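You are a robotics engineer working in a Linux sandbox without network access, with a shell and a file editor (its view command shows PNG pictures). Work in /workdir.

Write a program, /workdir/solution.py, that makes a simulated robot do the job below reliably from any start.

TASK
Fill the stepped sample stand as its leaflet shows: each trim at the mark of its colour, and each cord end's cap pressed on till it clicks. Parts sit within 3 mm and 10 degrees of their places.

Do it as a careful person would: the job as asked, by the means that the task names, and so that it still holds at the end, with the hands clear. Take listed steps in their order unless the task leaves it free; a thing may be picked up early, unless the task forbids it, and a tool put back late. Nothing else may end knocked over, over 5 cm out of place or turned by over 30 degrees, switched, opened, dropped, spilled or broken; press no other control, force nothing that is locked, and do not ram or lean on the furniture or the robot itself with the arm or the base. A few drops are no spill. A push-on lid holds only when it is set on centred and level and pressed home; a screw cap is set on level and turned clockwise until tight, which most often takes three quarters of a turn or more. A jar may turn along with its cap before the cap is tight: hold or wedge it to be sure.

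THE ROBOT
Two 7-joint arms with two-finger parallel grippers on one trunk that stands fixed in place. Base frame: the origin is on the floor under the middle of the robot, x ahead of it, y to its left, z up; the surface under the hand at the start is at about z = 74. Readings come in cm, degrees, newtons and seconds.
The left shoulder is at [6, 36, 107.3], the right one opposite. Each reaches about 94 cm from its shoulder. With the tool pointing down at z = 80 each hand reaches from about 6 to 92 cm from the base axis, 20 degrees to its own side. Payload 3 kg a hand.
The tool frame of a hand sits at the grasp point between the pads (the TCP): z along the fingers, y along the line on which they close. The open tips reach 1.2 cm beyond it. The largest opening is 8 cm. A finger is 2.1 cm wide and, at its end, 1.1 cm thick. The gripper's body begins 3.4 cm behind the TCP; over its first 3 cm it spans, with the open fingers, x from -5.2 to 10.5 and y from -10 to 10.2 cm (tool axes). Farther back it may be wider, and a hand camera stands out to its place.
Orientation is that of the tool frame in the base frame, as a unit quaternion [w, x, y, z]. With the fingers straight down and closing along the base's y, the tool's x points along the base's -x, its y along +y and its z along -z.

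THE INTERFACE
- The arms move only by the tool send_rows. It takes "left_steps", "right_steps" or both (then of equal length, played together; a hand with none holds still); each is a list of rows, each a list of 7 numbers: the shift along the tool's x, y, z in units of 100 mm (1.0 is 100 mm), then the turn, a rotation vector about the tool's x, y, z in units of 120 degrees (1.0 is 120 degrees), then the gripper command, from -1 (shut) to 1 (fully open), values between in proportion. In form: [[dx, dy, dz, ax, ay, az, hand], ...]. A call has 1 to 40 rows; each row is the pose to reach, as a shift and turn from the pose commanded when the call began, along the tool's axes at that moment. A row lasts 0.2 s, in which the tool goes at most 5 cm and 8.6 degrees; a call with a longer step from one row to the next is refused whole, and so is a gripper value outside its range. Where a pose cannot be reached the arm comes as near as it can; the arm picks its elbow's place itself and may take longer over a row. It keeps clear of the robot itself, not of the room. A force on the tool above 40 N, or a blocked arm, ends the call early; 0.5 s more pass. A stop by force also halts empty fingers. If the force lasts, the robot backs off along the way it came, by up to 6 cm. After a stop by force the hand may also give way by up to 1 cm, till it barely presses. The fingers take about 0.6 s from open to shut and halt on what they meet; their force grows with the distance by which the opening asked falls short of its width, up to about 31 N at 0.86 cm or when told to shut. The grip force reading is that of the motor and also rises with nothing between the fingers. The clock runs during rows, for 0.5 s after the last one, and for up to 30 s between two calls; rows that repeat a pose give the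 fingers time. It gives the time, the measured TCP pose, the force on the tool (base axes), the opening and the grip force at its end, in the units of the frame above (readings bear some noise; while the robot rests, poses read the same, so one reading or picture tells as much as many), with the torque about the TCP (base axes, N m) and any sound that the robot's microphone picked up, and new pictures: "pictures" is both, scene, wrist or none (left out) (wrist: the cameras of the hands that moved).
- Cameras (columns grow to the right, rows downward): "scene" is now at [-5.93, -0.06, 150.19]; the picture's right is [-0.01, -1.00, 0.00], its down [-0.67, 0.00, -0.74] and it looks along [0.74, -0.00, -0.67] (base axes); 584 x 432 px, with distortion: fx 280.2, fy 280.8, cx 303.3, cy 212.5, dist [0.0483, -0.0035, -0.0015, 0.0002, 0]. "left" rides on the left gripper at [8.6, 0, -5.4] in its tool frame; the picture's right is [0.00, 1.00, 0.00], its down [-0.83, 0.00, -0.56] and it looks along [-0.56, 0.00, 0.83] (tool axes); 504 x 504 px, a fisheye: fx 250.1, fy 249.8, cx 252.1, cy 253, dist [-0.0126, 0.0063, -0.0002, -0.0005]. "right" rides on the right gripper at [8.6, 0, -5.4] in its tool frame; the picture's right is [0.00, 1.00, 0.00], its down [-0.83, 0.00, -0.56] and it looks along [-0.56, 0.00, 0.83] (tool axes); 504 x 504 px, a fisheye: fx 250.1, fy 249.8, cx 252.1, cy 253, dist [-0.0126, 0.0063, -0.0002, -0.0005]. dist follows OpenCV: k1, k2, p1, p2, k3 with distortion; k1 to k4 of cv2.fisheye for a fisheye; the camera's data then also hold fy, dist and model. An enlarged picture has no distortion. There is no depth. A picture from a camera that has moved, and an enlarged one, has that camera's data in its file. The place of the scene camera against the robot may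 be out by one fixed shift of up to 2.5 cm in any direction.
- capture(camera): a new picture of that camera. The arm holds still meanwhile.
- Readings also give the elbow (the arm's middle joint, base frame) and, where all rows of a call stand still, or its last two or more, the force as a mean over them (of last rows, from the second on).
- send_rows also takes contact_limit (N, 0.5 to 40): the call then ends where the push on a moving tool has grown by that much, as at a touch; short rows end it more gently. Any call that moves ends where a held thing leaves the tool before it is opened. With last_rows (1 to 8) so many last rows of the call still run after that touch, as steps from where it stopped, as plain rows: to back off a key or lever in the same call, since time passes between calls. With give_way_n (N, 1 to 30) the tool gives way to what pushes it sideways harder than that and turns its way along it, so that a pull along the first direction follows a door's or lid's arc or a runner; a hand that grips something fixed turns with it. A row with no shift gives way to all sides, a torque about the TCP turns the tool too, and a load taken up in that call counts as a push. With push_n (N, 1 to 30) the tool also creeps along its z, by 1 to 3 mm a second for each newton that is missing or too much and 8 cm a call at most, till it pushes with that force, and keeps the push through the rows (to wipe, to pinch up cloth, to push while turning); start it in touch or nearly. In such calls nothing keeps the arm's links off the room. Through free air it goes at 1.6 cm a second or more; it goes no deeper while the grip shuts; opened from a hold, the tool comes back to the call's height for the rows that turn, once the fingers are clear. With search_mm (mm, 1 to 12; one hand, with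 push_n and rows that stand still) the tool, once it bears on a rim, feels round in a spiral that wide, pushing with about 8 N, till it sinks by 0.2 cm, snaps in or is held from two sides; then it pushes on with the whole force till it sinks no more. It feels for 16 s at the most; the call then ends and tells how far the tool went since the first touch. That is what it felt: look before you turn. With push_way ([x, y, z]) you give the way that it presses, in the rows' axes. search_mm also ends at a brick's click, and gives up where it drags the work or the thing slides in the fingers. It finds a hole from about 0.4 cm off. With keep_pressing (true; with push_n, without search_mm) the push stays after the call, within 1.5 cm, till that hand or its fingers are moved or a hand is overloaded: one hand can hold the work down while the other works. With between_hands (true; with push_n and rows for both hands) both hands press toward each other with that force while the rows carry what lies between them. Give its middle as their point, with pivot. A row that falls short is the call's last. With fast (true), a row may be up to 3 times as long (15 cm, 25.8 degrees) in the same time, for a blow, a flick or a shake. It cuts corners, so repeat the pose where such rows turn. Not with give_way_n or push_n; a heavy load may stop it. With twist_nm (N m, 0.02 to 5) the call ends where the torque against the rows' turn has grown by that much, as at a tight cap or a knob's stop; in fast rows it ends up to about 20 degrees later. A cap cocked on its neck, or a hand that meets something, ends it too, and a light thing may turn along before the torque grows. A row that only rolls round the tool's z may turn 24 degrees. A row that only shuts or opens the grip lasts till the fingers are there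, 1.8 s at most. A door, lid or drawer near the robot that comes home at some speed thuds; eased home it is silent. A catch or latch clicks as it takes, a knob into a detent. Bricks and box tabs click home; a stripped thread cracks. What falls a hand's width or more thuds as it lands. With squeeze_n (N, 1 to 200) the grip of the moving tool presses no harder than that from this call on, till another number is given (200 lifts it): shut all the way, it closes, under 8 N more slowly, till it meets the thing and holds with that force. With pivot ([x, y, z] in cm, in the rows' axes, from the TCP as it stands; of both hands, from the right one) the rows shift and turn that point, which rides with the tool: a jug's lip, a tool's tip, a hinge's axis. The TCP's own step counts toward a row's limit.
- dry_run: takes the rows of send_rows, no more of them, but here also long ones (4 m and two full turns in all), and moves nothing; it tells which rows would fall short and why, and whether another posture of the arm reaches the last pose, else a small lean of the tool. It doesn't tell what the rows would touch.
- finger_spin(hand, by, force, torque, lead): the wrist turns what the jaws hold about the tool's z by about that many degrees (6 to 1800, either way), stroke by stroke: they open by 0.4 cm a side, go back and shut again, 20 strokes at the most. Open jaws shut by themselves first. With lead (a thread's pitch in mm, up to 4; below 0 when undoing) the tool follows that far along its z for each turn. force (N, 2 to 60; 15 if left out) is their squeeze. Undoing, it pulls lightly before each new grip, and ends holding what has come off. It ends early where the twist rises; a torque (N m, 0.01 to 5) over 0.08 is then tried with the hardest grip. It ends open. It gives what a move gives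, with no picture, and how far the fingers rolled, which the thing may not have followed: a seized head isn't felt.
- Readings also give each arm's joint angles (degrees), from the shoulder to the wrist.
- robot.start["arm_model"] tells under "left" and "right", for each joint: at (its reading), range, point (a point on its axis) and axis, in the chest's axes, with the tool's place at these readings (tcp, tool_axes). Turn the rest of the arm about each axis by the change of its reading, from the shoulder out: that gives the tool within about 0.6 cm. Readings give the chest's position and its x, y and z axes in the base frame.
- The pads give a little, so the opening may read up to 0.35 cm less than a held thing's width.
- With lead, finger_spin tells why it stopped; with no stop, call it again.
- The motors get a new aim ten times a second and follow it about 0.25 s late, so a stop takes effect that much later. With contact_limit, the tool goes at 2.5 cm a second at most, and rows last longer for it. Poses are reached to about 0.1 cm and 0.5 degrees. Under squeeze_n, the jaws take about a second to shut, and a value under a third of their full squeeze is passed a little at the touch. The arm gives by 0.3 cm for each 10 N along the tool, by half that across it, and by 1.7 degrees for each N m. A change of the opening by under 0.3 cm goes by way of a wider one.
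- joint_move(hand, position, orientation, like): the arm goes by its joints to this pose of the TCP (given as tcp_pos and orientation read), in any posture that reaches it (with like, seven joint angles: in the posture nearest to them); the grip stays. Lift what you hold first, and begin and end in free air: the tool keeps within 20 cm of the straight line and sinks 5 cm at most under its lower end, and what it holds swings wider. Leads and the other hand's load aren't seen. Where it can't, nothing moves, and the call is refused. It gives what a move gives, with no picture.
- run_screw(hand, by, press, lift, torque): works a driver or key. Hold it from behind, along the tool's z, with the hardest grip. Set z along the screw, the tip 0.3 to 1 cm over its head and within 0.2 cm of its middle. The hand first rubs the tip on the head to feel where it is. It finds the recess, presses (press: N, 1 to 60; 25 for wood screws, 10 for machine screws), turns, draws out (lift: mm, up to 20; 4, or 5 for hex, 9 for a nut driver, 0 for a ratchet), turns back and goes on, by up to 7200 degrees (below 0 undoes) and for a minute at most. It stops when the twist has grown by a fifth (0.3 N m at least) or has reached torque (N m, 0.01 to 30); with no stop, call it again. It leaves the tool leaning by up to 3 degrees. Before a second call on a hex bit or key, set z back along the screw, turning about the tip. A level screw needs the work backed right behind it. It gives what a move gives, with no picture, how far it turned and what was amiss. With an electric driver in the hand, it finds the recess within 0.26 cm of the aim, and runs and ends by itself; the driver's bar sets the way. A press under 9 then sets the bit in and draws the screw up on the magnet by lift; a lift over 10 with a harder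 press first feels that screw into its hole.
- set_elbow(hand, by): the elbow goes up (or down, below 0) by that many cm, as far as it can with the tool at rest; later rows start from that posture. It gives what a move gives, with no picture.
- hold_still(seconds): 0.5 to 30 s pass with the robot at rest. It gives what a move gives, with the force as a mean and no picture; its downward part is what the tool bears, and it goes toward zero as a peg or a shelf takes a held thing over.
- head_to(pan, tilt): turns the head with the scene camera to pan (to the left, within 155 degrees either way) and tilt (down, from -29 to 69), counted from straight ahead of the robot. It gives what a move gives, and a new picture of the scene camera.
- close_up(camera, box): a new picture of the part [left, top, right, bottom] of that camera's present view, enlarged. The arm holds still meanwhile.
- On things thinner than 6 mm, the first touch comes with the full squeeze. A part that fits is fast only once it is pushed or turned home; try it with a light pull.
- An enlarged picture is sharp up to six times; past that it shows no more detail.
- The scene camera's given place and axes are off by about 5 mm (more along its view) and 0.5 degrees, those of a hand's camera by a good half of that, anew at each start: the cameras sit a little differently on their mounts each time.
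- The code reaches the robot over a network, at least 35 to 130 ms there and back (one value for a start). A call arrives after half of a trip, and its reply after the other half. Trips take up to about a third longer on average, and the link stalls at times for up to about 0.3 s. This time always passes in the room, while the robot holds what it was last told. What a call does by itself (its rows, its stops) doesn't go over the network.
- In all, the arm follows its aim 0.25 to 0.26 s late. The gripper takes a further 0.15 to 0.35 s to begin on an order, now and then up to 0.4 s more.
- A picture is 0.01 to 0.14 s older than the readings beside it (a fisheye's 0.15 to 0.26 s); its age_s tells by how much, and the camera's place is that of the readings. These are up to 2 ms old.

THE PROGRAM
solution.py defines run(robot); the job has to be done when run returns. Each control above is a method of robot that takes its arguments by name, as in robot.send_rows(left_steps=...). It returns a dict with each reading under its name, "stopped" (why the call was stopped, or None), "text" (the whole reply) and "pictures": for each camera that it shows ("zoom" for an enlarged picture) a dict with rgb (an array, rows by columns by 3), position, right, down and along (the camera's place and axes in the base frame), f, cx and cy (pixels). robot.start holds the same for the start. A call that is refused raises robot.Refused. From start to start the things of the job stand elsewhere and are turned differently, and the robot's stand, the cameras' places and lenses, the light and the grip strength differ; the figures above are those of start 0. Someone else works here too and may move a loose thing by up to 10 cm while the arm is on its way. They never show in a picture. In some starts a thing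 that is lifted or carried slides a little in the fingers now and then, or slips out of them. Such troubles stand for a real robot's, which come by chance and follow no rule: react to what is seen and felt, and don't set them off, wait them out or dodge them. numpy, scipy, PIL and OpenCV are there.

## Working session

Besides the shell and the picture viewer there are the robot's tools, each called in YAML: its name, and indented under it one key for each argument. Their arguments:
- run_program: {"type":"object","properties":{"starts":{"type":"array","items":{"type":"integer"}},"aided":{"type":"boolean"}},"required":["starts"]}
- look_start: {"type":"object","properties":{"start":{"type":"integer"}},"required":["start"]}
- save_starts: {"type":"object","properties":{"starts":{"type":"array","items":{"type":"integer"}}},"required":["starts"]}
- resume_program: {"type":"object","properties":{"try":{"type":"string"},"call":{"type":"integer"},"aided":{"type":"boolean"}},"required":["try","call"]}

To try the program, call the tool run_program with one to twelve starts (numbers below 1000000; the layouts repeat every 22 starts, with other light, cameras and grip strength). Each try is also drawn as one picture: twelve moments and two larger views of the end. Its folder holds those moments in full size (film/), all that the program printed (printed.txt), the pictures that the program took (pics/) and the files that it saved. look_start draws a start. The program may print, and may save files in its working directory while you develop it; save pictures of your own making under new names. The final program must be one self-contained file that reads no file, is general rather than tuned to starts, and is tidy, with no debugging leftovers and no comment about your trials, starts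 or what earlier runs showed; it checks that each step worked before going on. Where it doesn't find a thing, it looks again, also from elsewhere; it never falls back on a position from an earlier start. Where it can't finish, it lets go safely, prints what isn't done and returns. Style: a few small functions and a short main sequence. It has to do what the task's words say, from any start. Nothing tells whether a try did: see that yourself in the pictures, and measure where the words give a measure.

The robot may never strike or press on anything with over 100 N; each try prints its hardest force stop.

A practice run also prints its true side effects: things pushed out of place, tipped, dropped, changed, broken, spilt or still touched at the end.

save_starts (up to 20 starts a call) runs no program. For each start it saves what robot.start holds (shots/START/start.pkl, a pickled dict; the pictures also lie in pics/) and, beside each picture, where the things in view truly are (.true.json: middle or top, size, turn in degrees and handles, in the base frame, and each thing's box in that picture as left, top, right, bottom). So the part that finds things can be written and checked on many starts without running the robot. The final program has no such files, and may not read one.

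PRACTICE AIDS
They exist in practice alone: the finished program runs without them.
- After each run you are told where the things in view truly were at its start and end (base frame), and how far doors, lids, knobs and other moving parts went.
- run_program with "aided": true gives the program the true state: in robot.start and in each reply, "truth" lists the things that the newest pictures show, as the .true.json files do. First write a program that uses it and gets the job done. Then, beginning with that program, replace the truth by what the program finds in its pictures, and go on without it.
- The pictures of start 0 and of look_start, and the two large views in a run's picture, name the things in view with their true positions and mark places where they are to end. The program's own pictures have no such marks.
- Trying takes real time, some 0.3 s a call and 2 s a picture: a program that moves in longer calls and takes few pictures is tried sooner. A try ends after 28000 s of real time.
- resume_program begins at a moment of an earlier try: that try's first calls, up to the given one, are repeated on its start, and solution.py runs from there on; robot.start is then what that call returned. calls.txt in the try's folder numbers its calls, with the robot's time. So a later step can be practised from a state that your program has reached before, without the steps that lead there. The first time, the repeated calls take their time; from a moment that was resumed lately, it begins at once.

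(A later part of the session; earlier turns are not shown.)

View /tmp/m.png

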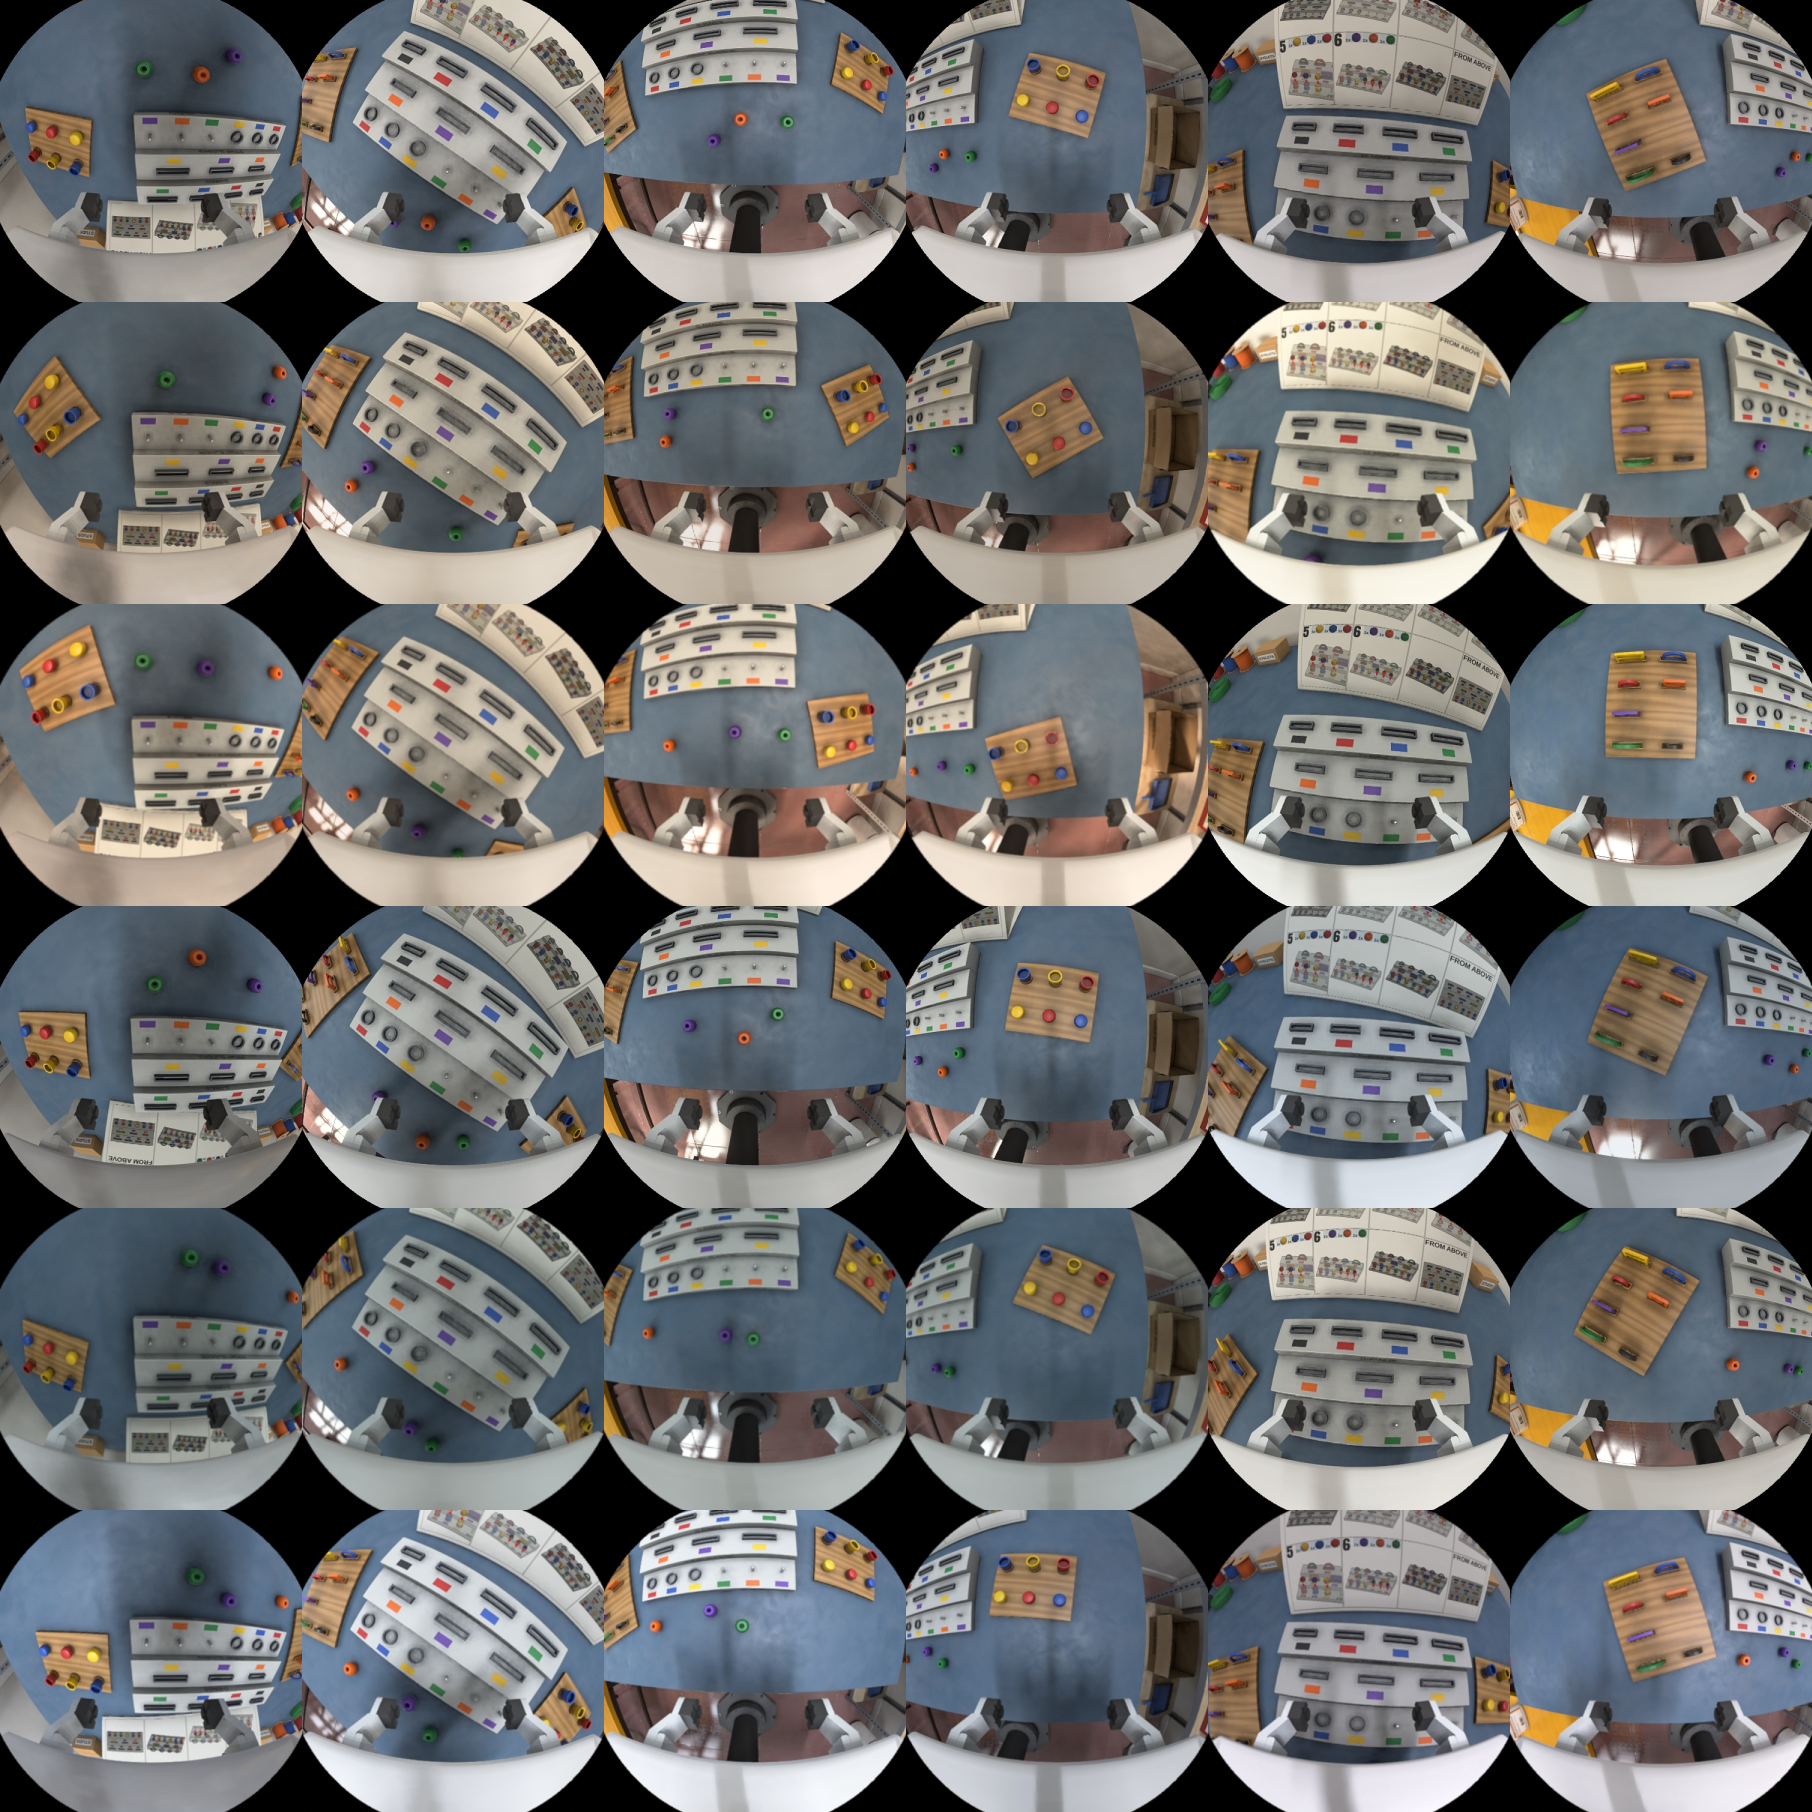

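```bash
cd /workdir; ls; cat dev/base.py; cat solution.py; cat /tmp/d.py /tmp/b.py /tmp/e.py
```

```text
dev
pics
runs
shots
solution.py
start0
import numpy as np, cv2, pickle
from scipy.spatial.transform import Rotation as Rot

def quat(q): return Rot.from_quat([q[1],q[2],q[3],q[0]]).as_matrix()
DOWN=np.diag([-1.,1.,-1.])
def down(yaw=0.,pitch=0.,roll=0.):
    """yaw about base z; pitch>0: fingers point forward"""
    return Rot.from_euler('z',yaw,degrees=True).as_matrix()@Rot.from_euler('y',-pitch,degrees=True).as_matrix()@Rot.from_euler('x',roll,degrees=True).as_matrix()@DOWN
class Arm:
    def __init__(s,robot,side,state):
        s.robot=robot; s.side=side; s.state=state; s.g=1.0; s.sync()
    def sync(s): s.cp=s.p; s.cR=s.R
    @property
    def p(s): return np.array(s.state['r'][s.side+'_tcp_pos'],float)
    @property
    def R(s): return quat(s.state['r'][s.side+'_orientation'])
    @property
    def F(s): return np.array(s.state['r'][s.side+'_ft_force'],float)
    @property
    def gap(s): return s.state['r'][s.side+'_finger_gap']
    def rows(s,p,R,g=None,step=4.,turn=7.5,hold=0):
        g=s.g if g is None else g
        d=s.cR.T@(np.array(p,float)-s.cp); rv=Rot.from_matrix(s.cR.T@R).as_rotvec(degrees=True)
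        n=int(max(1,np.ceil(np.linalg.norm(d)/step),np.ceil(np.linalg.norm(rv)/turn)))
        rows=[[*(d*k/n/10),*(rv*k/n/120),g] for k in range(1,n+1)]
        rows+= [rows[-1]]*hold
        return [[float(v) for v in r] for r in rows]
    def send(s,rows,**kw):
        r=s.robot.send_rows(**{s.side+'_steps':rows},**kw); s.state['r']=r; s.g=rows[-1][6]
        l=np.array(rows[-1]); s.cp=s.cp+s.cR@l[:3]*10; s.cR=s.cR@Rot.from_rotvec(l[3:6]*120,degrees=True).as_matrix()
        if r['stopped']: print('STOP',s.side,r['stopped']); s.sync()
        return r
    def go(s,p,R=None,g=None,step=4.,hold=1,**kw):
        R=s.cR if R is None else R
        return s.send(s.rows(p,R,g,step,hold=hold),**kw)
    def err(s): return (s.p-s.cp).round(2), Rot.from_matrix(s.R@s.cR.T).as_rotvec(degrees=True).round(2)
LOG=[]
def shot(arm,box=None,tag=''):
    r=arm.robot.capture(camera=arm.side) if box is None else arm.robot.close_up(camera=arm.side,box=[int(v) for v in box])
    pic=r['pictures'][arm.side if box is None else 'zoom']
    pic=dict(pic); pic['tcp']=arm.p; pic['R']=arm.R; pic['side']=arm.side; pic['tag']=tag; pic['gap']=arm.gap; pic['box']=box
    LOG.append(pic); return pic
def save(name='log.pkl'): pickle.dump(LOG,open(name,'wb'))
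def project(c,P):
    P=np.asarray(P,float); d=P-np.array(c['position']); M=np.array([c['right'],c['down'],c['along']]); q=d@M.T
    x,y,z=q[...,0],q[...,1],q[...,2]; m=c.get('model'); fy=c.get('fy',c['f'])
    if m=='fisheye':
        r=np.hypot(x,y); t=np.arctan2(r,z); k=c['dist']; td=t*(1+k[0]*t**2+k[1]*t**4+k[2]*t**6+k[3]*t**8); s=td/np.maximum(r,1e-9); u,v=x*s,y*s
    else:
        u,v=x/z,y/z
        if m=='radial':
            k=c['dist']; r2=u*u+v*v; s=1+k[0]*r2+k[1]*r2**2+k[4]*r2**3
            u,v=u*s+2*k[2]*u*v+k[3]*(r2+2*u*u), v*s+k[2]*(r2+2*v*v)+2*k[3]*u*v
    return np.stack([c['f']*u+c['cx']-.5,fy*v+c['cy']-.5],-1)
def box_around(c,P,half):
    u=project(c,P); u=np.clip(u,half,504-half); return [u[0]-half,u[1]-half,u[0]+half,u[1]+half]
def ray(c,uv):
    uv=np.asarray(uv,float)+.5; u=(uv[...,0]-c['cx'])/c['f']; v=(uv[...,1]-c['cy'])/c.get('fy',c['f'])
    if c.get('model')=='fisheye':
        td=np.hypot(u,v); t=td.copy(); k=c['dist']
        for _ in range(8): t=td/(1+k[0]*t**2+k[1]*t**4+k[2]*t**6+k[3]*t**8)
        s=np.sin(t)/np.maximum(td,1e-9); q=np.stack([u*s,v*s,np.cos(t)],-1)
    else: q=np.stack([u,v,np.ones_like(u)],-1)
    d=q@np.array([c['right'],c['down'],c['along']]); return d/np.linalg.norm(d,axis=-1,keepdims=True)
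def onplane(c,uv,z):
    d=ray(c,uv); o=np.array(c['position']); return o+d*((z-o[2])/d[...,2])[...,None]
def triang(obs):
    A=np.zeros((3,3)); b=np.zeros(3)
    for c,uv in obs:
        d=ray(c,uv); M=np.eye(3)-np.outer(d,d); A+=M; b+=M@np.array(c['position'])
    return np.linalg.solve(A,b)
def sample(c,P):
    uv=project(c,P).astype(np.float32)
    return cv2.remap(c['rgb'],uv[...,0],uv[...,1],cv2.INTER_LINEAR)
def ortho(c,x0,x1,y0,y1,z,res=0.05):
    X,Y=np.meshgrid(np.arange(x1,x0,-res),np.arange(y1,y0,-res),indexing='ij')
    return sample(c,np.stack([X,Y,np.full_like(X,z)],-1))

def corr(c,e):
    A=np.array([c['right'],c['down'],c['along']]); d=dict(c)
    d['position']=np.array(c['position'])+e[:3]@A
    B=Rot.from_rotvec(e[3:6],degrees=True).as_matrix()@A
    d['right'],d['down'],d['along']=B; return d
def draw(im,c,P,col=(255,0,255),closed=True,sc=1):
    uv=(project(c,P)+.5)*sc-.5
    cv2.polylines(im,[np.round(uv*16).astype(np.int32)],closed,col,1,cv2.LINE_AA,4)
FLIP=np.diag([-1.,-1.,1.])
def spin(A,deg):
    n=int(np.ceil(abs(deg)/22)); return A.send([[0,0,0,0,0,deg*k/n/120,A.g] for k in range(1,n+1)])
import sys; sys.path.insert(0,'/workdir/dev')
from base import *
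def run(robot):
    st={'r':robot.start}
    L=Arm(robot,'left',st); R=Arm(robot,'right',st)
    L.go([55,38,100],down()); R.go([55,-38,100],down())
    for A,sg in ((R,-1),(L,1)):
        for p,o in (([76,10,90],(0,0)),([74,4,87],(-30,5))):
            A.go([p[0],sg*p[1],p[2]],down(sg*o[0],o[1]),hold=2); shot(A,tag='cal')
        A.go([66,sg*14,93],down()); spin(A,sg*180)
        for p,o in (([75,8,88],(0,15)),([77,2,87],(-35,30)),([78,4,86],(5,55))):
            A.go([p[0],sg*p[1],p[2]],down(sg*o[0],o[1])@FLIP,hold=2); shot(A,tag='cal')
        shot(A,[292,290,452,450],tag='finger')
        A.go([62,sg*6,92],down(0,20)@FLIP,hold=2); shot(A,tag='beads')
        A.go([67,sg*29,92],down(0,25)@FLIP,hold=2); shot(A,tag='board')
        A.go([60,sg*36,95])
    save()
import sys; sys.path.insert(0,'/workdir/dev')
from base import *
import json
MK=np.array([[0,v,75.48] for v in(12.2,7.4,2.6,-2.6,-7.4,-12.2)]+[[6.2,v,77.08] for v in(9,.6,-8.4)]+[[11.7,v,78.68] for v in(11,4.6,-2.4,-10)])
for s in range(20):
    d=pickle.load(open(f'shots/{s}/start.pkl','rb'))
    best=None
    X,Y,A=np.meshgrid(np.arange(66,86,.25),np.arange(-8,16,.4),np.radians(np.arange(-14,14.1,1.5)),indexing='ij')
    X,Y,A=X.ravel(),Y.ravel(),A.ravel(); tot=0
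    for cam in('left','right'):
        c=d['pictures'][cam]; im=c['rgb'].astype(np.float32); sat=(im.max(2)-im.min(2))/(im.max(2)+20)
        def S(u,v,z):
            P=np.stack([X+np.cos(A)*u-np.sin(A)*v,Y+np.sin(A)*u+np.cos(A)*v,z+0*X],-1); uv=np.clip(np.round(project(c,P)),0,503).astype(int); return sat[uv[:,1],uv[:,0]]
        for u,v,z in MK: tot=tot+S(u,v,z)-np.maximum(S(u,v-1.9,z),S(u,v+1.9,z))
    k=tot.argmax(); x,y,a=X[k],Y[k],A[k]
    out=[]
    for u,v in [(13.8,v) for v in(11,4.6,-2.4,-10)]+[(8.3,v) for v in (9,.6,-8.4)]+[(2.3,v) for v in (12.2,2.6,-2.6)]:
        p=np.array([x+np.cos(a)*u-np.sin(a)*v,y+np.sin(a)*u+np.cos(a)*v]); out.append('%.0f/%.0f'%(np.hypot(*(p-[6,36])),np.hypot(*(p-[6,-36]))))
    print(s,'%.1f %.1f %.1f %.1f'%(x,y,np.degrees(a),tot[k]),' '.join(out))
import sys; sys.path.insert(0,'/workdir/dev')
from base import *
from scipy.optimize import least_squares
LOG=pickle.load(open('runs/004_start0/log.pkl','rb'))
M=np.array([-.5,0,.4])+np.array([[75.55,y,75.1] for y in (14.1,9.3,4.5,-0.6,-5.4,-10.3)]+[[81.8,y,76.6] for y in (10.9,2.5,-6.4)]+[[87.3,y,78.2] for y in (12.9,6.5,-0.4,-8.1)])
def cent(c,P):
    g=np.arange(-1.8,1.801,0.04); h=np.arange(-0.9,0.901,0.04)
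    X,Y=np.meshgrid(h,g,indexing='ij'); Q=P+np.stack([X,Y,0*X],-1)
    uv=project(c,Q)
    if uv.min()<2 or uv.max()>501: return None
    im=sample(c,Q).astype(float)
    bg=np.median(np.vstack([im[:,0],im[:,-1]]),0); fg=np.median(im[18:28,35:55].reshape(-1,3),0)
    if np.linalg.norm(fg-bg)<30: return None
    a=(im-bg)@(fg-bg)/((fg-bg)@(fg-bg)); m=(a>0.5).astype(np.uint8)
    n,l,s,ce=cv2.connectedComponentsWithStats(m); k=l[22,45]
    if k==0: return None
    m=l==k; 
    return Q[m].mean(0), m.sum()*0.0016, np.sqrt(12*Q[m].var(0))[:2]
def corr(c,e):
    A=np.array([c['right'],c['down'],c['along']]); d=dict(c)
    d['position']=np.array(c['position'])+e[:3]@A
    B=Rot.from_rotvec(e[3:6],degrees=True).as_matrix()@A
    d['right'],d['down'],d['along']=B; return d
E=pickle.load(open('/tmp/ba.pkl','rb'))[0]
for it in range(2):
    obs=[]
    for i,c in enumerate(LOG):
        cc=corr(c,E[c['side']])
        for j,P in enumerate(M):
            r=cent(cc,P)
            if r is not None and abs(r[2][0]-1)<0.15 and abs(r[2][1]-2.2)<0.12: obs.append((i,j,project(cc,r[0]),c['f']/np.linalg.norm(P-c['position'])))
    def res(x):
        e={'left':x[:6],'right':x[6:12]}; P=x[12:].reshape(-1,3); cs=[corr(c,e[c['side']]) for c in LOG]
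        return np.concatenate([(project(cs[i],P[j])-u)/s for i,j,u,s in obs])
    o=least_squares(res,np.r_[E['left'],E['right'],M.ravel()],loss='soft_l1',f_scale=0.03)
    E={'left':o.x[:6],'right':o.x[6:12]}; M=o.x[12:].reshape(-1,3); r=o.fun.reshape(-1,2)
    print(len(obs),np.sqrt((r**2).mean()),E)
print(M.round(3))
I=np.array([o[0] for o in obs])
for i in np.unique(I)[:0]: print(i,LOG[i]['side'],LOG[i]['box'] is None,(I==i).sum(),r[I==i].mean(0).round(3),r[I==i].std(0).round(3))
pickle.dump((E,M),open('/tmp/ba.pkl','wb'))
import sys; sys.path.insert(0,'/workdir/dev')
from base import *
from scipy.optimize import least_squares
np.set_printoptions(precision=3,suppress=True,linewidth=170)
LOG=[]
for r in('004','005','007','008'): 
    for c in pickle.load(open(f'runs/{r}_start0/log.pkl','rb')): c['run']=r; LOG.append(c)
MK=np.array([[0,v,0] for v in(12.2,7.4,2.6,-2.6,-7.4,-12.2)]+[[6.2,v,1.6] for v in(9,.6,-8.4)]+[[11.7,v,3.2] for v in(11,4.6,-2.4,-10)])
exec(open('/tmp/b.py').read().split("def cent")[1].split("def corr")[0].join(["def cent",""]))
E,_=pickle.load(open('/tmp/ba.pkl','rb'))
def world(s): return MK@Rot.from_rotvec([s[4],s[5],s[3]],degrees=True).as_matrix().T+s[:3]
for side in('left','right'):
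  for tilt in(0,1):
    x=np.r_[E[side],75.05,1.82,75.48,0,0,0]; cs=[c for c in LOG if c['side']==side]; obs=[]
    for i,c in enumerate(cs):
        cc=corr(c,x[:6])
        for j,P in enumerate(world(x[6:])):
            r=cent(cc,P)
            if r is not None and abs(r[2][0]-1)<0.1 and abs(r[2][1]-2.2)<0.1: obs.append((i,j,project(cc,r[0]),c['f']/np.linalg.norm(P-c['position'])))
    def res(x):
        P=world(x[6:]); k=[corr(c,x[:6]) for c in cs]
        return np.concatenate([(project(k[i],P[j])-u)/s for i,j,u,s in obs]+[x[10:]*(0.01 if tilt else 100)])
    o=least_squares(res,x,loss='soft_l1',f_scale=0.03); r=o.fun[:-2].reshape(-1,2)
    print(side,len(obs),np.sqrt((r**2).mean()).round(3),o.x)
    I=np.array([q[0] for q in obs])
  print([ (cs[i]['run'],*(r[I==i].mean(0)*100).round().astype(int).tolist()) for i in np.unique(I) if cs[i]['run']!='004' or cs[i]['box'] is None])
  E[side]=o.x[:6]
pickle.dump((E,0),open('/tmp/ba2.pkl','wb'))
```

View /workdir/start0/pics/000_scene.png

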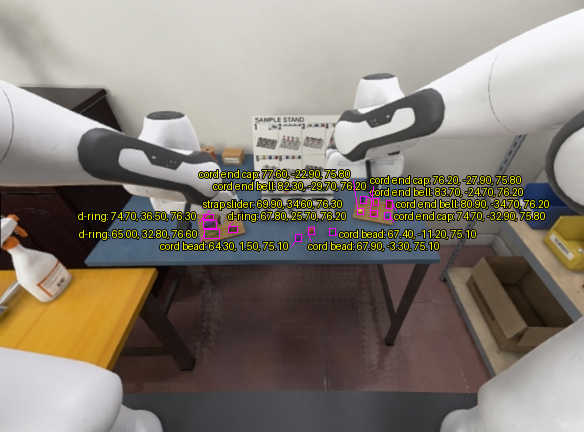

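```bash
cd /workdir; cat dev/mont.py; python3 - <<'E'
import pickle,cv2,numpy as np
L=pickle.load(open('runs/009_start3/log.pkl','rb'))
print([(i,c['side'],c['tag'],c['rgb'].shape) for i,c in enumerate(L)])
print({k:v for k,v in L[0].items() if k!='rgb'})
print({k:v for k,v in L[5].items() if k!='rgb'})
ims=[L[i]['rgb'] for i in (2,3,6,7,14,15)]
im=np.vstack([np.hstack(ims[:3]),np.hstack(ims[3:])])
cv2.imwrite('/tmp/v.png',im[...,::-1])
E
cat shots/3/pics/*left*.true.json | head -c 1500; ls shots/3 shots/3/pics
```

```text
import sys,cv2,numpy as np
out,cols,sc=sys.argv[1],int(sys.argv[2]),float(sys.argv[3])
ims=[cv2.imread(f) for f in sys.argv[4:]]
ims=[cv2.resize(i,None,fx=sc,fy=sc,interpolation=cv2.INTER_AREA if sc<1 else cv2.INTER_CUBIC) for i in ims]
h=max(i.shape[0] for i in ims); w=max(i.shape[1] for i in ims)
ims=[cv2.copyMakeBorder(i,0,h-i.shape[0],0,w-i.shape[1],0) for i in ims]
for i,f in zip(ims,sys.argv[4:]): cv2.putText(i,f.split('/')[-1][:-4],(3,14),0,0.45,(0,255,255),1)
while len(ims)%cols: ims.append(np.zeros_like(ims[0]))
cv2.imwrite(out,np.vstack([np.hstack(ims[i:i+cols]) for i in range(0,len(ims),cols)]))
[(0, 'right', 'cal', (504, 504, 3)), (1, 'right', 'cal', (504, 504, 3)), (2, 'right', 'cal', (504, 504, 3)), (3, 'right', 'cal', (504, 504, 3)), (4, 'right', 'cal', (504, 504, 3)), (5, 'right', 'finger', (504, 504, 3)), (6, 'right', 'beads', (504, 504, 3)), (7, 'right', 'board', (504, 504, 3)), (8, 'left', 'cal', (504, 504, 3)), (9, 'left', 'cal', (504, 504, 3)), (10, 'left', 'cal', (504, 504, 3)), (11, 'left', 'cal', (504, 504, 3)), (12, 'left', 'cal', (504, 504, 3)), (13, 'left', 'finger', (504, 504, 3)), (14, 'left', 'beads', (504, 504, 3)), (15, 'left', 'board', (504, 504, 3))]
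{'position': array([ 67.39, -10.06,  95.29]), 'right': array([-4.e-04,  1.e+00, -1.e-03]), 'down': array([8.262e-01, 8.000e-04, 5.633e-01]), 'along': array([ 5.633e-01, -6.000e-04, -8.262e-01]), 'f': 250.1, 'cx': 252.1, 'cy': 253.0, 'fy': 249.8, 'dist': array([-0.0126,  0.0063, -0.0002, -0.0005]), 'model': 'fisheye', 'age_s': 0.211, 'tcp': array([75.95, -9.97, 90.03]), 'R': array([[-1.,  0.,  0.],
       [ 0.,  1.,  0.],
       [ 0.,  0., -1.]]), 'side': 'right', 'tag': 'cal', 'gap': 8.02, 'box': None}
{'position': array([78.6 , -4.1 , 95.94]), 'right': array([-0.0882, -0.9961,  0.0012]), 'down': array([-0.9322,  0.0821, -0.3524]), 'along': array([ 0.3509, -0.0322, -0.9358]), 'f': 252.8, 'cx': -38.3, 'cy': -38.3, 'age_s': 0.207, 'tcp': array([77.97, -3.99, 85.97]), 'R': array([[ 0.57375728, -0.08932704,  0.81413958],
       [-0.05254061, -0.99600148, -0.07225334],
       [ 0.8173384 , -0.00131951, -0.5761564 ]]), 'side': 'right', 'tag': 'finger', 'gap': 8.02, 'box': [292, 290, 452, 450]}
{"time_s": 0.0, "things": [{"name": "d-ring", "centre": [69.3, 34.7, 76.2], "size": [3.0, 0.5, 2.6], "yaw": -120.0, "tilt": 0, "foot_top_z": [74.9, 77.4], "box": [260, 241, 278, 257]}, {"name": "d-ring", "centre": [82.1, 36.0, 76.3], "size": [3.5, 0.5, 2.8], "yaw": -120.0, "tilt": 0, "foot_top_z": [74.9, 77.7], "box": [265, 301, 283, 316]}, {"name": "d-ring", "centre": [82.7, 26.9, 76.4], "size": [4.2, 0.5, 3.1], "yaw": -120.0, "tilt": 0, "foot_top_z": [74.9, 78.0], "box": [214, 303, 235, 319]}, {"name": "d-ring", "centre": [73.1, 41.3, 76.6], "size": [5.0, 0.5, 3.4], "yaw": -120.0, "tilt": 0, "foot_top_z": [74.9, 78.3], "box": [295, 259, 321, 280]}, {"name": "strap slider", "centre": [78.2, 29.5, 76.3], "size": [3.5, 0.5, 2.9], "yaw": -120.0, "tilt": 0, "foot_top_z": [74.9, 77.8], "box":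 [227, 286, 247, 303]}, {"name": "strap slider", "centre": [77.6, 38.7, 76.3], "size": [4.2, 0.5, 2.9], "yaw": -120.0, "tilt": 0, "foot_top_z": [74.9, 77.8], "box": [279, 281, 302, 302]}, {"name": "strap slider", "centre": [86.6, 33.4, 76.3], "size": [5.0, 0.5, 2.9], "yaw": -120.0, "tilt": 0, "foot_top_z": [74.9, 77.8], "box": [247, 316, 271, 334]}, {"name": "cord end bell", "centre": [82.2, -36.1, 76.2], "size": [2.2, 2.2, 2.7], "yaw": -113.0, "tilt": 0, "foot_top_z": [74.9, 77.6], "box": [4, 285, 13, 298]}, {"name": "cord end bell", "centre": [86.3, -26.5, 76.2], "size": [2.2, 2.2, 2.7], "yaw": -113.0, "tilt": 0, "foot_top_z": [74.9, 77.6], "box": [28, 300, 39, 312]}, {"name": "cord end belshots/3:
pics
start.pkl

shots/3/pics:
000_left.json
000_left.png
000_left.true.json
000_right.json
000_right.png
000_right.true.json
000_scene.json
000_scene.png
000_scene.true.json
```

View /tmp/v.png

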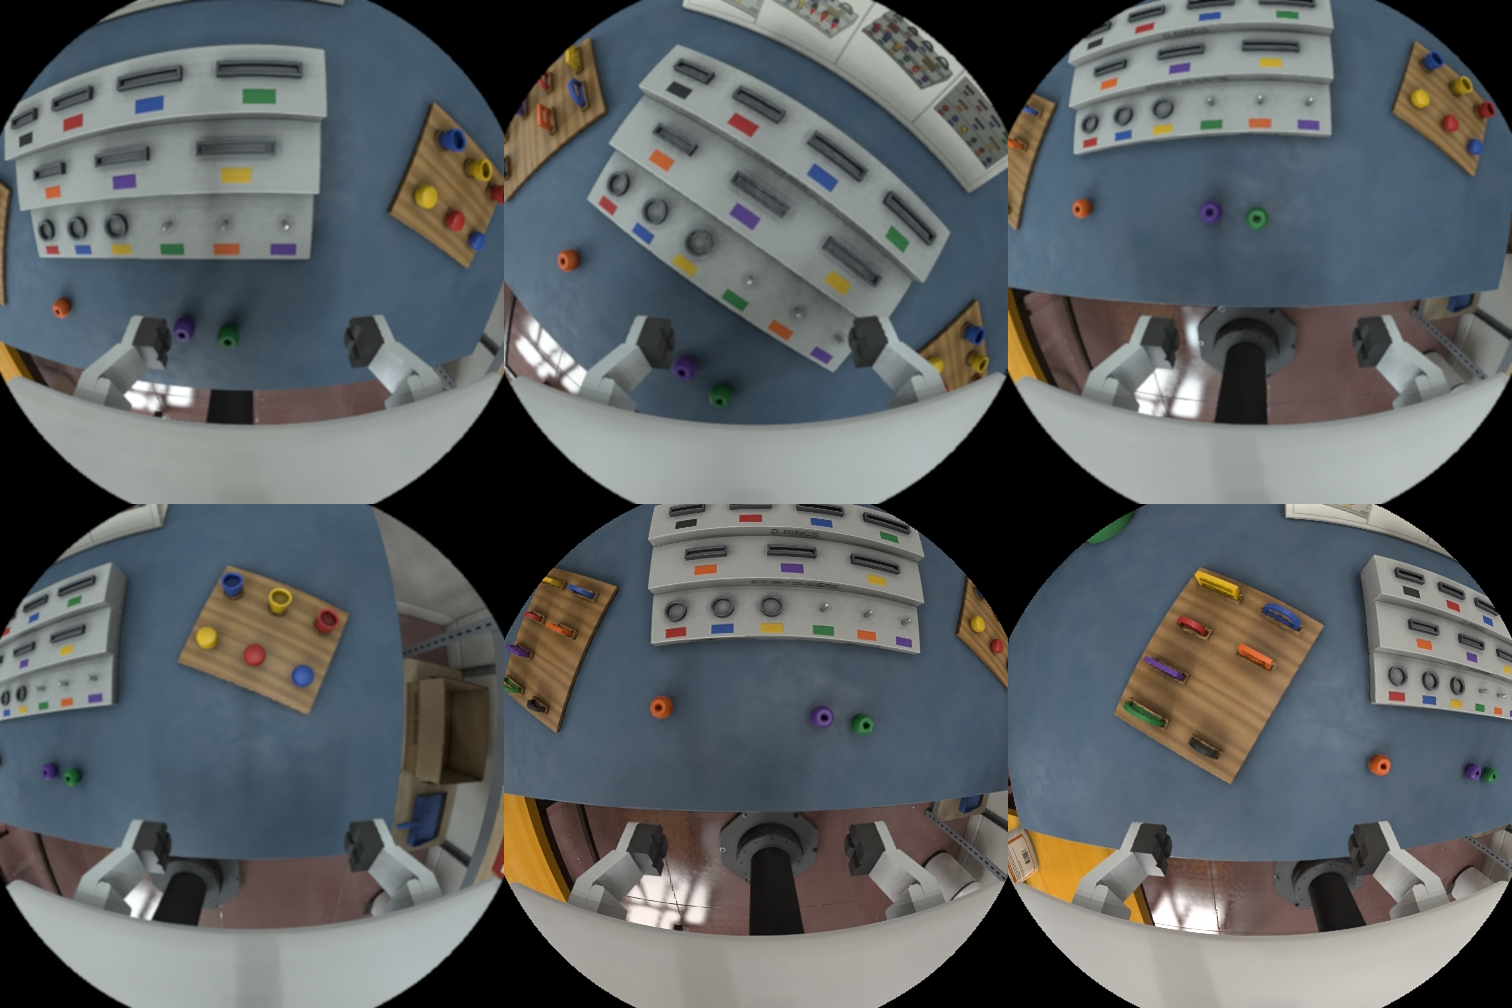

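```bash
mkdir -p /workdir/dev && cd /workdir && cp solution.py dev/survey.py && cat > dev/see.py <<'E'
import cv2
import numpy as np
from scipy.optimize import least_squares
from scipy.spatial.transform import Rotation

UP = np.array([0.0, 0.0, 1.0])
# Marks of the stand in its own frame (forward, left, up, from the middle of the front row).
MARKS = np.array([[11.7, v, 3.2] for v in (11.0, 4.6, -2.4, -10.0)]
                 + [[6.2, v, 1.6] for v in (9.0, 0.6, -8.4)]
                 + [[0.0, v, 0.0] for v in (12.2, 7.4, 2.6, -2.6, -7.4, -12.2)])
STEP_Z = 75.55


def turn(*vector):
    return Rotation.from_rotvec(vector, degrees=True).as_matrix()


def unit(v):
    return v / np.linalg.norm(v, axis=-1, keepdims=True)


class View:
    """A picture with its camera, corrected for the camera's seat on the hand."""

    def __init__(self, picture, mount=np.zeros(6)):
        axes = np.array([picture[k] for k in ("right", "down", "along")], float)
        self.picture, self.rgb = picture, picture["rgb"]
        self.eye = np.array(picture["position"], float) + mount[:3] @ axes
        self.axes = turn(*mount[3:]) @ axes

    def project(self, points):
        c = self.picture
        q = (points - self.eye) @ self.axes.T
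        if c.get("model") == "fisheye":
            r = np.maximum(np.hypot(q[..., 0], q[..., 1]), 1e-9)
            t = np.arctan2(r, q[..., 2])
            scale = t * np.polyval([*c["dist"][3::-1], 1], t * t) / r
        else:
            scale = 1 / np.maximum(q[..., 2], 1e-3)
        return q[..., :2] * scale[..., None] * [c["f"], c.get("fy", c["f"])] + [c["cx"] - 0.5, c["cy"] - 0.5]

    def sample(self, points, image=None):
        uv = self.project(points).astype(np.float32)
        return cv2.remap(self.rgb if image is None else image, uv, None, cv2.INTER_LINEAR)


def on_stand(stand, points):
    return points @ turn(0, 0, stand[3]).T + stand[:3]


def search_stand(view, guess, reach, swing):
    rgb = view.rgb.astype(np.float32)
    vivid = np.ptp(rgb, axis=2) / (rgb.max(2) + 20)
    dx, dy = np.meshgrid(np.arange(-reach, reach, 0.25), np.arange(-reach, reach, 0.4))
    shifts = np.stack([dx, dy, 0 * dx], -1)
    best = (-np.inf, guess)
    for yaw in guess[3] + np.arange(-swing, swing + 0.1, 1.5):
        stand, score = np.r_[guess[:3], yaw], 0
        for mark in MARKS:
            mid, *sides = (view.sample(on_stand(stand, mark + [0, v, 0]) + shifts, vivid) for v in (0, -1.9, 1.9))
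            score = score + mid - np.maximum(*sides)
        k = np.unravel_index(score.argmax(), score.shape)
        if score[k] > best[0]:
            best = (score[k], stand + np.r_[shifts[k], 0])
    return best[1]


def see_marks(view, stand):
    u, v = np.meshgrid(np.arange(-0.88, 0.9, 0.04), np.arange(-1.8, 1.81, 0.04), indexing="ij")
    grid, found = np.stack([u, v, 0 * u], -1), []
    for index, mark in enumerate(MARKS):
        points = on_stand(stand, mark + grid)
        patch = view.sample(points).astype(float)
        ground = np.median(patch[:, [0, -1]], (0, 1))
        ink = np.median(patch[18:27, 35:56], (0, 1))
        contrast = ink - ground
        if np.linalg.norm(contrast) < 30:
            continue
        labels = cv2.connectedComponents(np.uint8((patch - ground) @ contrast > contrast @ contrast / 2))[1]
        inside = labels == labels[22, 45]
        size = np.sqrt(12 * grid[inside].var(0))
        if labels[22, 45] and abs(size[0] - 1.0) < 0.12 and abs(size[1] - 2.2) < 0.12:
            found.append((index, view.project(points[inside].mean(0)), ink, ground))
    return found


def mark_errors(view, stand, found):
    points = on_stand(stand, MARKS[[m[0] for m in found]])
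    scale = np.linalg.norm(points - view.eye, axis=1, keepdims=True) / view.picture["f"]
    return ((view.project(points) - [m[1] for m in found]) * scale).ravel()


def calibrate(pictures, stand):
    x = np.r_[np.zeros(6), stand]
    for attempt in range(3):
        seen = []
        for picture in pictures:
            view = View(picture, x[:6])
            found = see_marks(view, x[6:] if attempt else search_stand(view, stand, 2.5, 1.5))
            if len(found) >= 3:
                seen.append((picture, found))

        def errors(x):
            return np.concatenate([mark_errors(View(p, x[:6]), x[6:], f) for p, f in seen]
                                  + [x[:3] * 0.15, x[3:6] * 0.15, [(x[8] - STEP_Z) * 0.5]])
        o = least_squares(errors, x, loss="soft_l1", f_scale=0.05)
        x = o.x
    return x[:6], x[6:], [len(f) for p, f in seen], np.sqrt(np.mean(o.fun ** 2))
E
cat > /tmp/cal.py <<'E'
import sys; sys.path.insert(0,'/workdir/dev')
from see import *
import pickle,time
np.set_printoptions(precision=2,suppress=True,linewidth=170)
out={}
for s in (0,1,2,3,5,7,8,10,13,14,17,19):
    L=pickle.load(open(f'runs/009_start{s}/log.pkl','rb'))
    for side,o in(('right',0),('left',8)):
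        t=time.time()
        st=search_stand(View(L[o]),np.array([75,0,STEP_Z,0.]),14,21); t1=time.time()-t
        m,st2,n,r=calibrate(L[o:o+5],st); out[s,side]=(m,st2)
        print(s,side[0],m,st2,n,'%.3f %.1f %.1f'%(r,t1,time.time()-t))
pickle.dump(out,open('/tmp/cal.pkl','wb'))
E
python3 /tmp/cal.py
```

```text
0 r [ 0.09 -0.36 -0.63  0.31  0.61  0.1 ] [75.11  1.78 75.46 -0.09] [12, 11, 13, 13, 11] 0.024 1.5 2.5
0 l [-0.1  -0.49 -0.08 -0.08  0.08 -0.04] [74.99  1.81 75.55  0.23] [11, 12, 13, 12, 10] 0.016 1.9 2.6
1 r [ 0.1   0.02  0.02 -0.04  0.06 -0.04] [74.99  1.8  75.47 -0.03] [12, 11, 13, 13, 9] 0.023 1.9 2.8
1 l [-0.03  0.37  0.68 -0.32 -0.14 -0.14] [75.01  1.73 75.58 -0.09] [12, 12, 13, 11, 11] 0.026 2.0 2.8
2 r [ 0.04  0.25 -0.32 -0.11  0.09  0.1 ] [75.09  1.7  75.4   0.11] [11, 9, 13, 13, 10] 0.027 1.5 2.4
2 l [-0.1  -0.11 -0.02  0.06 -0.2   0.23] [75.09  1.78 75.54 -0.11] [12, 11, 13, 12, 10] 0.018 1.4 2.2
3 r [-0.25  0.07  0.01  0.13  0.08  0.03] [75.13  1.71 75.4  -0.03] [7, 8, 13, 13, 10] 0.019 1.4 2.3
3 l [ 0.04  0.08  0.25  0.06  0.07 -0.1 ] [75.04  1.82 75.56  0.14] [12, 12, 13, 11, 11] 0.015 1.1 1.8
5 r [-0.01 -0.25  0.41 -0.02 -0.08  0.1 ] [75.08  1.83 75.4   0.02] [13, 11, 13, 13, 10] 0.019 1.2 1.9
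5 l [-0.15  0.06 -0.08 -0.01  0.33  0.13] [74.96  1.84 75.49 -0.09] [12, 12, 13, 11, 10] 0.012 1.2 1.9
7 r [ 0.18  0.14 -0.12  0.34  0.12  0.2 ] [74.87  1.78 75.44 -0.12] [9, 8, 12, 13, 9] 0.021 1.2 1.9
7 l [-0.12 -0.04 -0.2   0.03  0.08  0.08] [75.    1.72 75.47  0.08] [9, 11, 13, 11, 10] 0.019 1.1 1.8
8 r [-0.13  0.29 -0.28  0.21  0.11 -0.28] [74.95  1.75 75.43 -0.09] [11, 11, 13, 13, 10] 0.029 1.1 1.9
8 l [ 0.16 -0.15  0.17 -0.15  0.38  0.03] [75.05  1.7  75.51  0.14] [12, 12, 13, 11, 10] 0.022 1.3 2.1
10 r [ 0.02  0.04 -0.59 -0.15  0.23 -0.05] [75.09  1.75 75.54  0.02] [12, 11, 13, 13, 10] 0.018 1.4 2.2
10 l [-0.23  0.13  0.66 -0.05  0.09  0.23] [75.03  1.81 75.53 -0.06] [11, 11, 13, 11, 11] 0.020 1.9 3.0
13 r [ 0.09 -0.04 -0.03  0.14  0.13  0.09] [75.06  1.87 75.43 -0.11] [12, 10, 12, 13, 9] 0.022 1.8 2.7
13 l [ 0.    0.43 -0.25 -0.42  0.47 -0.53] [75.02  1.83 75.51 -0.53] [12, 12, 13, 12, 10] 0.039 1.8 2.8
14 r [ 0.07 -0.37 -0.79 -0.04 -0.02 -0.03] [74.92  1.78 75.47 -0.08] [7, 5, 11, 11, 8] 0.022 1.6 2.6
14 l [ 0.04  0.01  0.4  -0.04 -0.23  0.39] [75.01  1.71 75.54  0.19] [13, 11, 13, 11, 11] 0.021 1.7 2.8
17 r [-0.02 -0.27 -0.51  0.04  0.46  0.02] [74.95  1.7  75.48 -0.05] [13, 10, 13, 13, 10] 0.023 1.6 2.7
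17 l [ 0.15 -0.02 -0.27  0.    0.41 -0.52] [75.04  1.75 75.53 -0.12] [11, 10, 13, 11, 9] 0.021 1.6 2.4
19 r [ 0.04 -0.    0.13 -0.23 -0.03  0.26] [74.94  1.78 75.46 -0.07] [11, 11, 13, 13, 9] 0.014 1.7 2.6
19 l [ 0.31  0.09 -0.09  0.34 -0.03 -0.28] [75.01  1.73 75.55 -0.03] [12, 12, 13, 12, 11] 0.026 1.4 2.3
```

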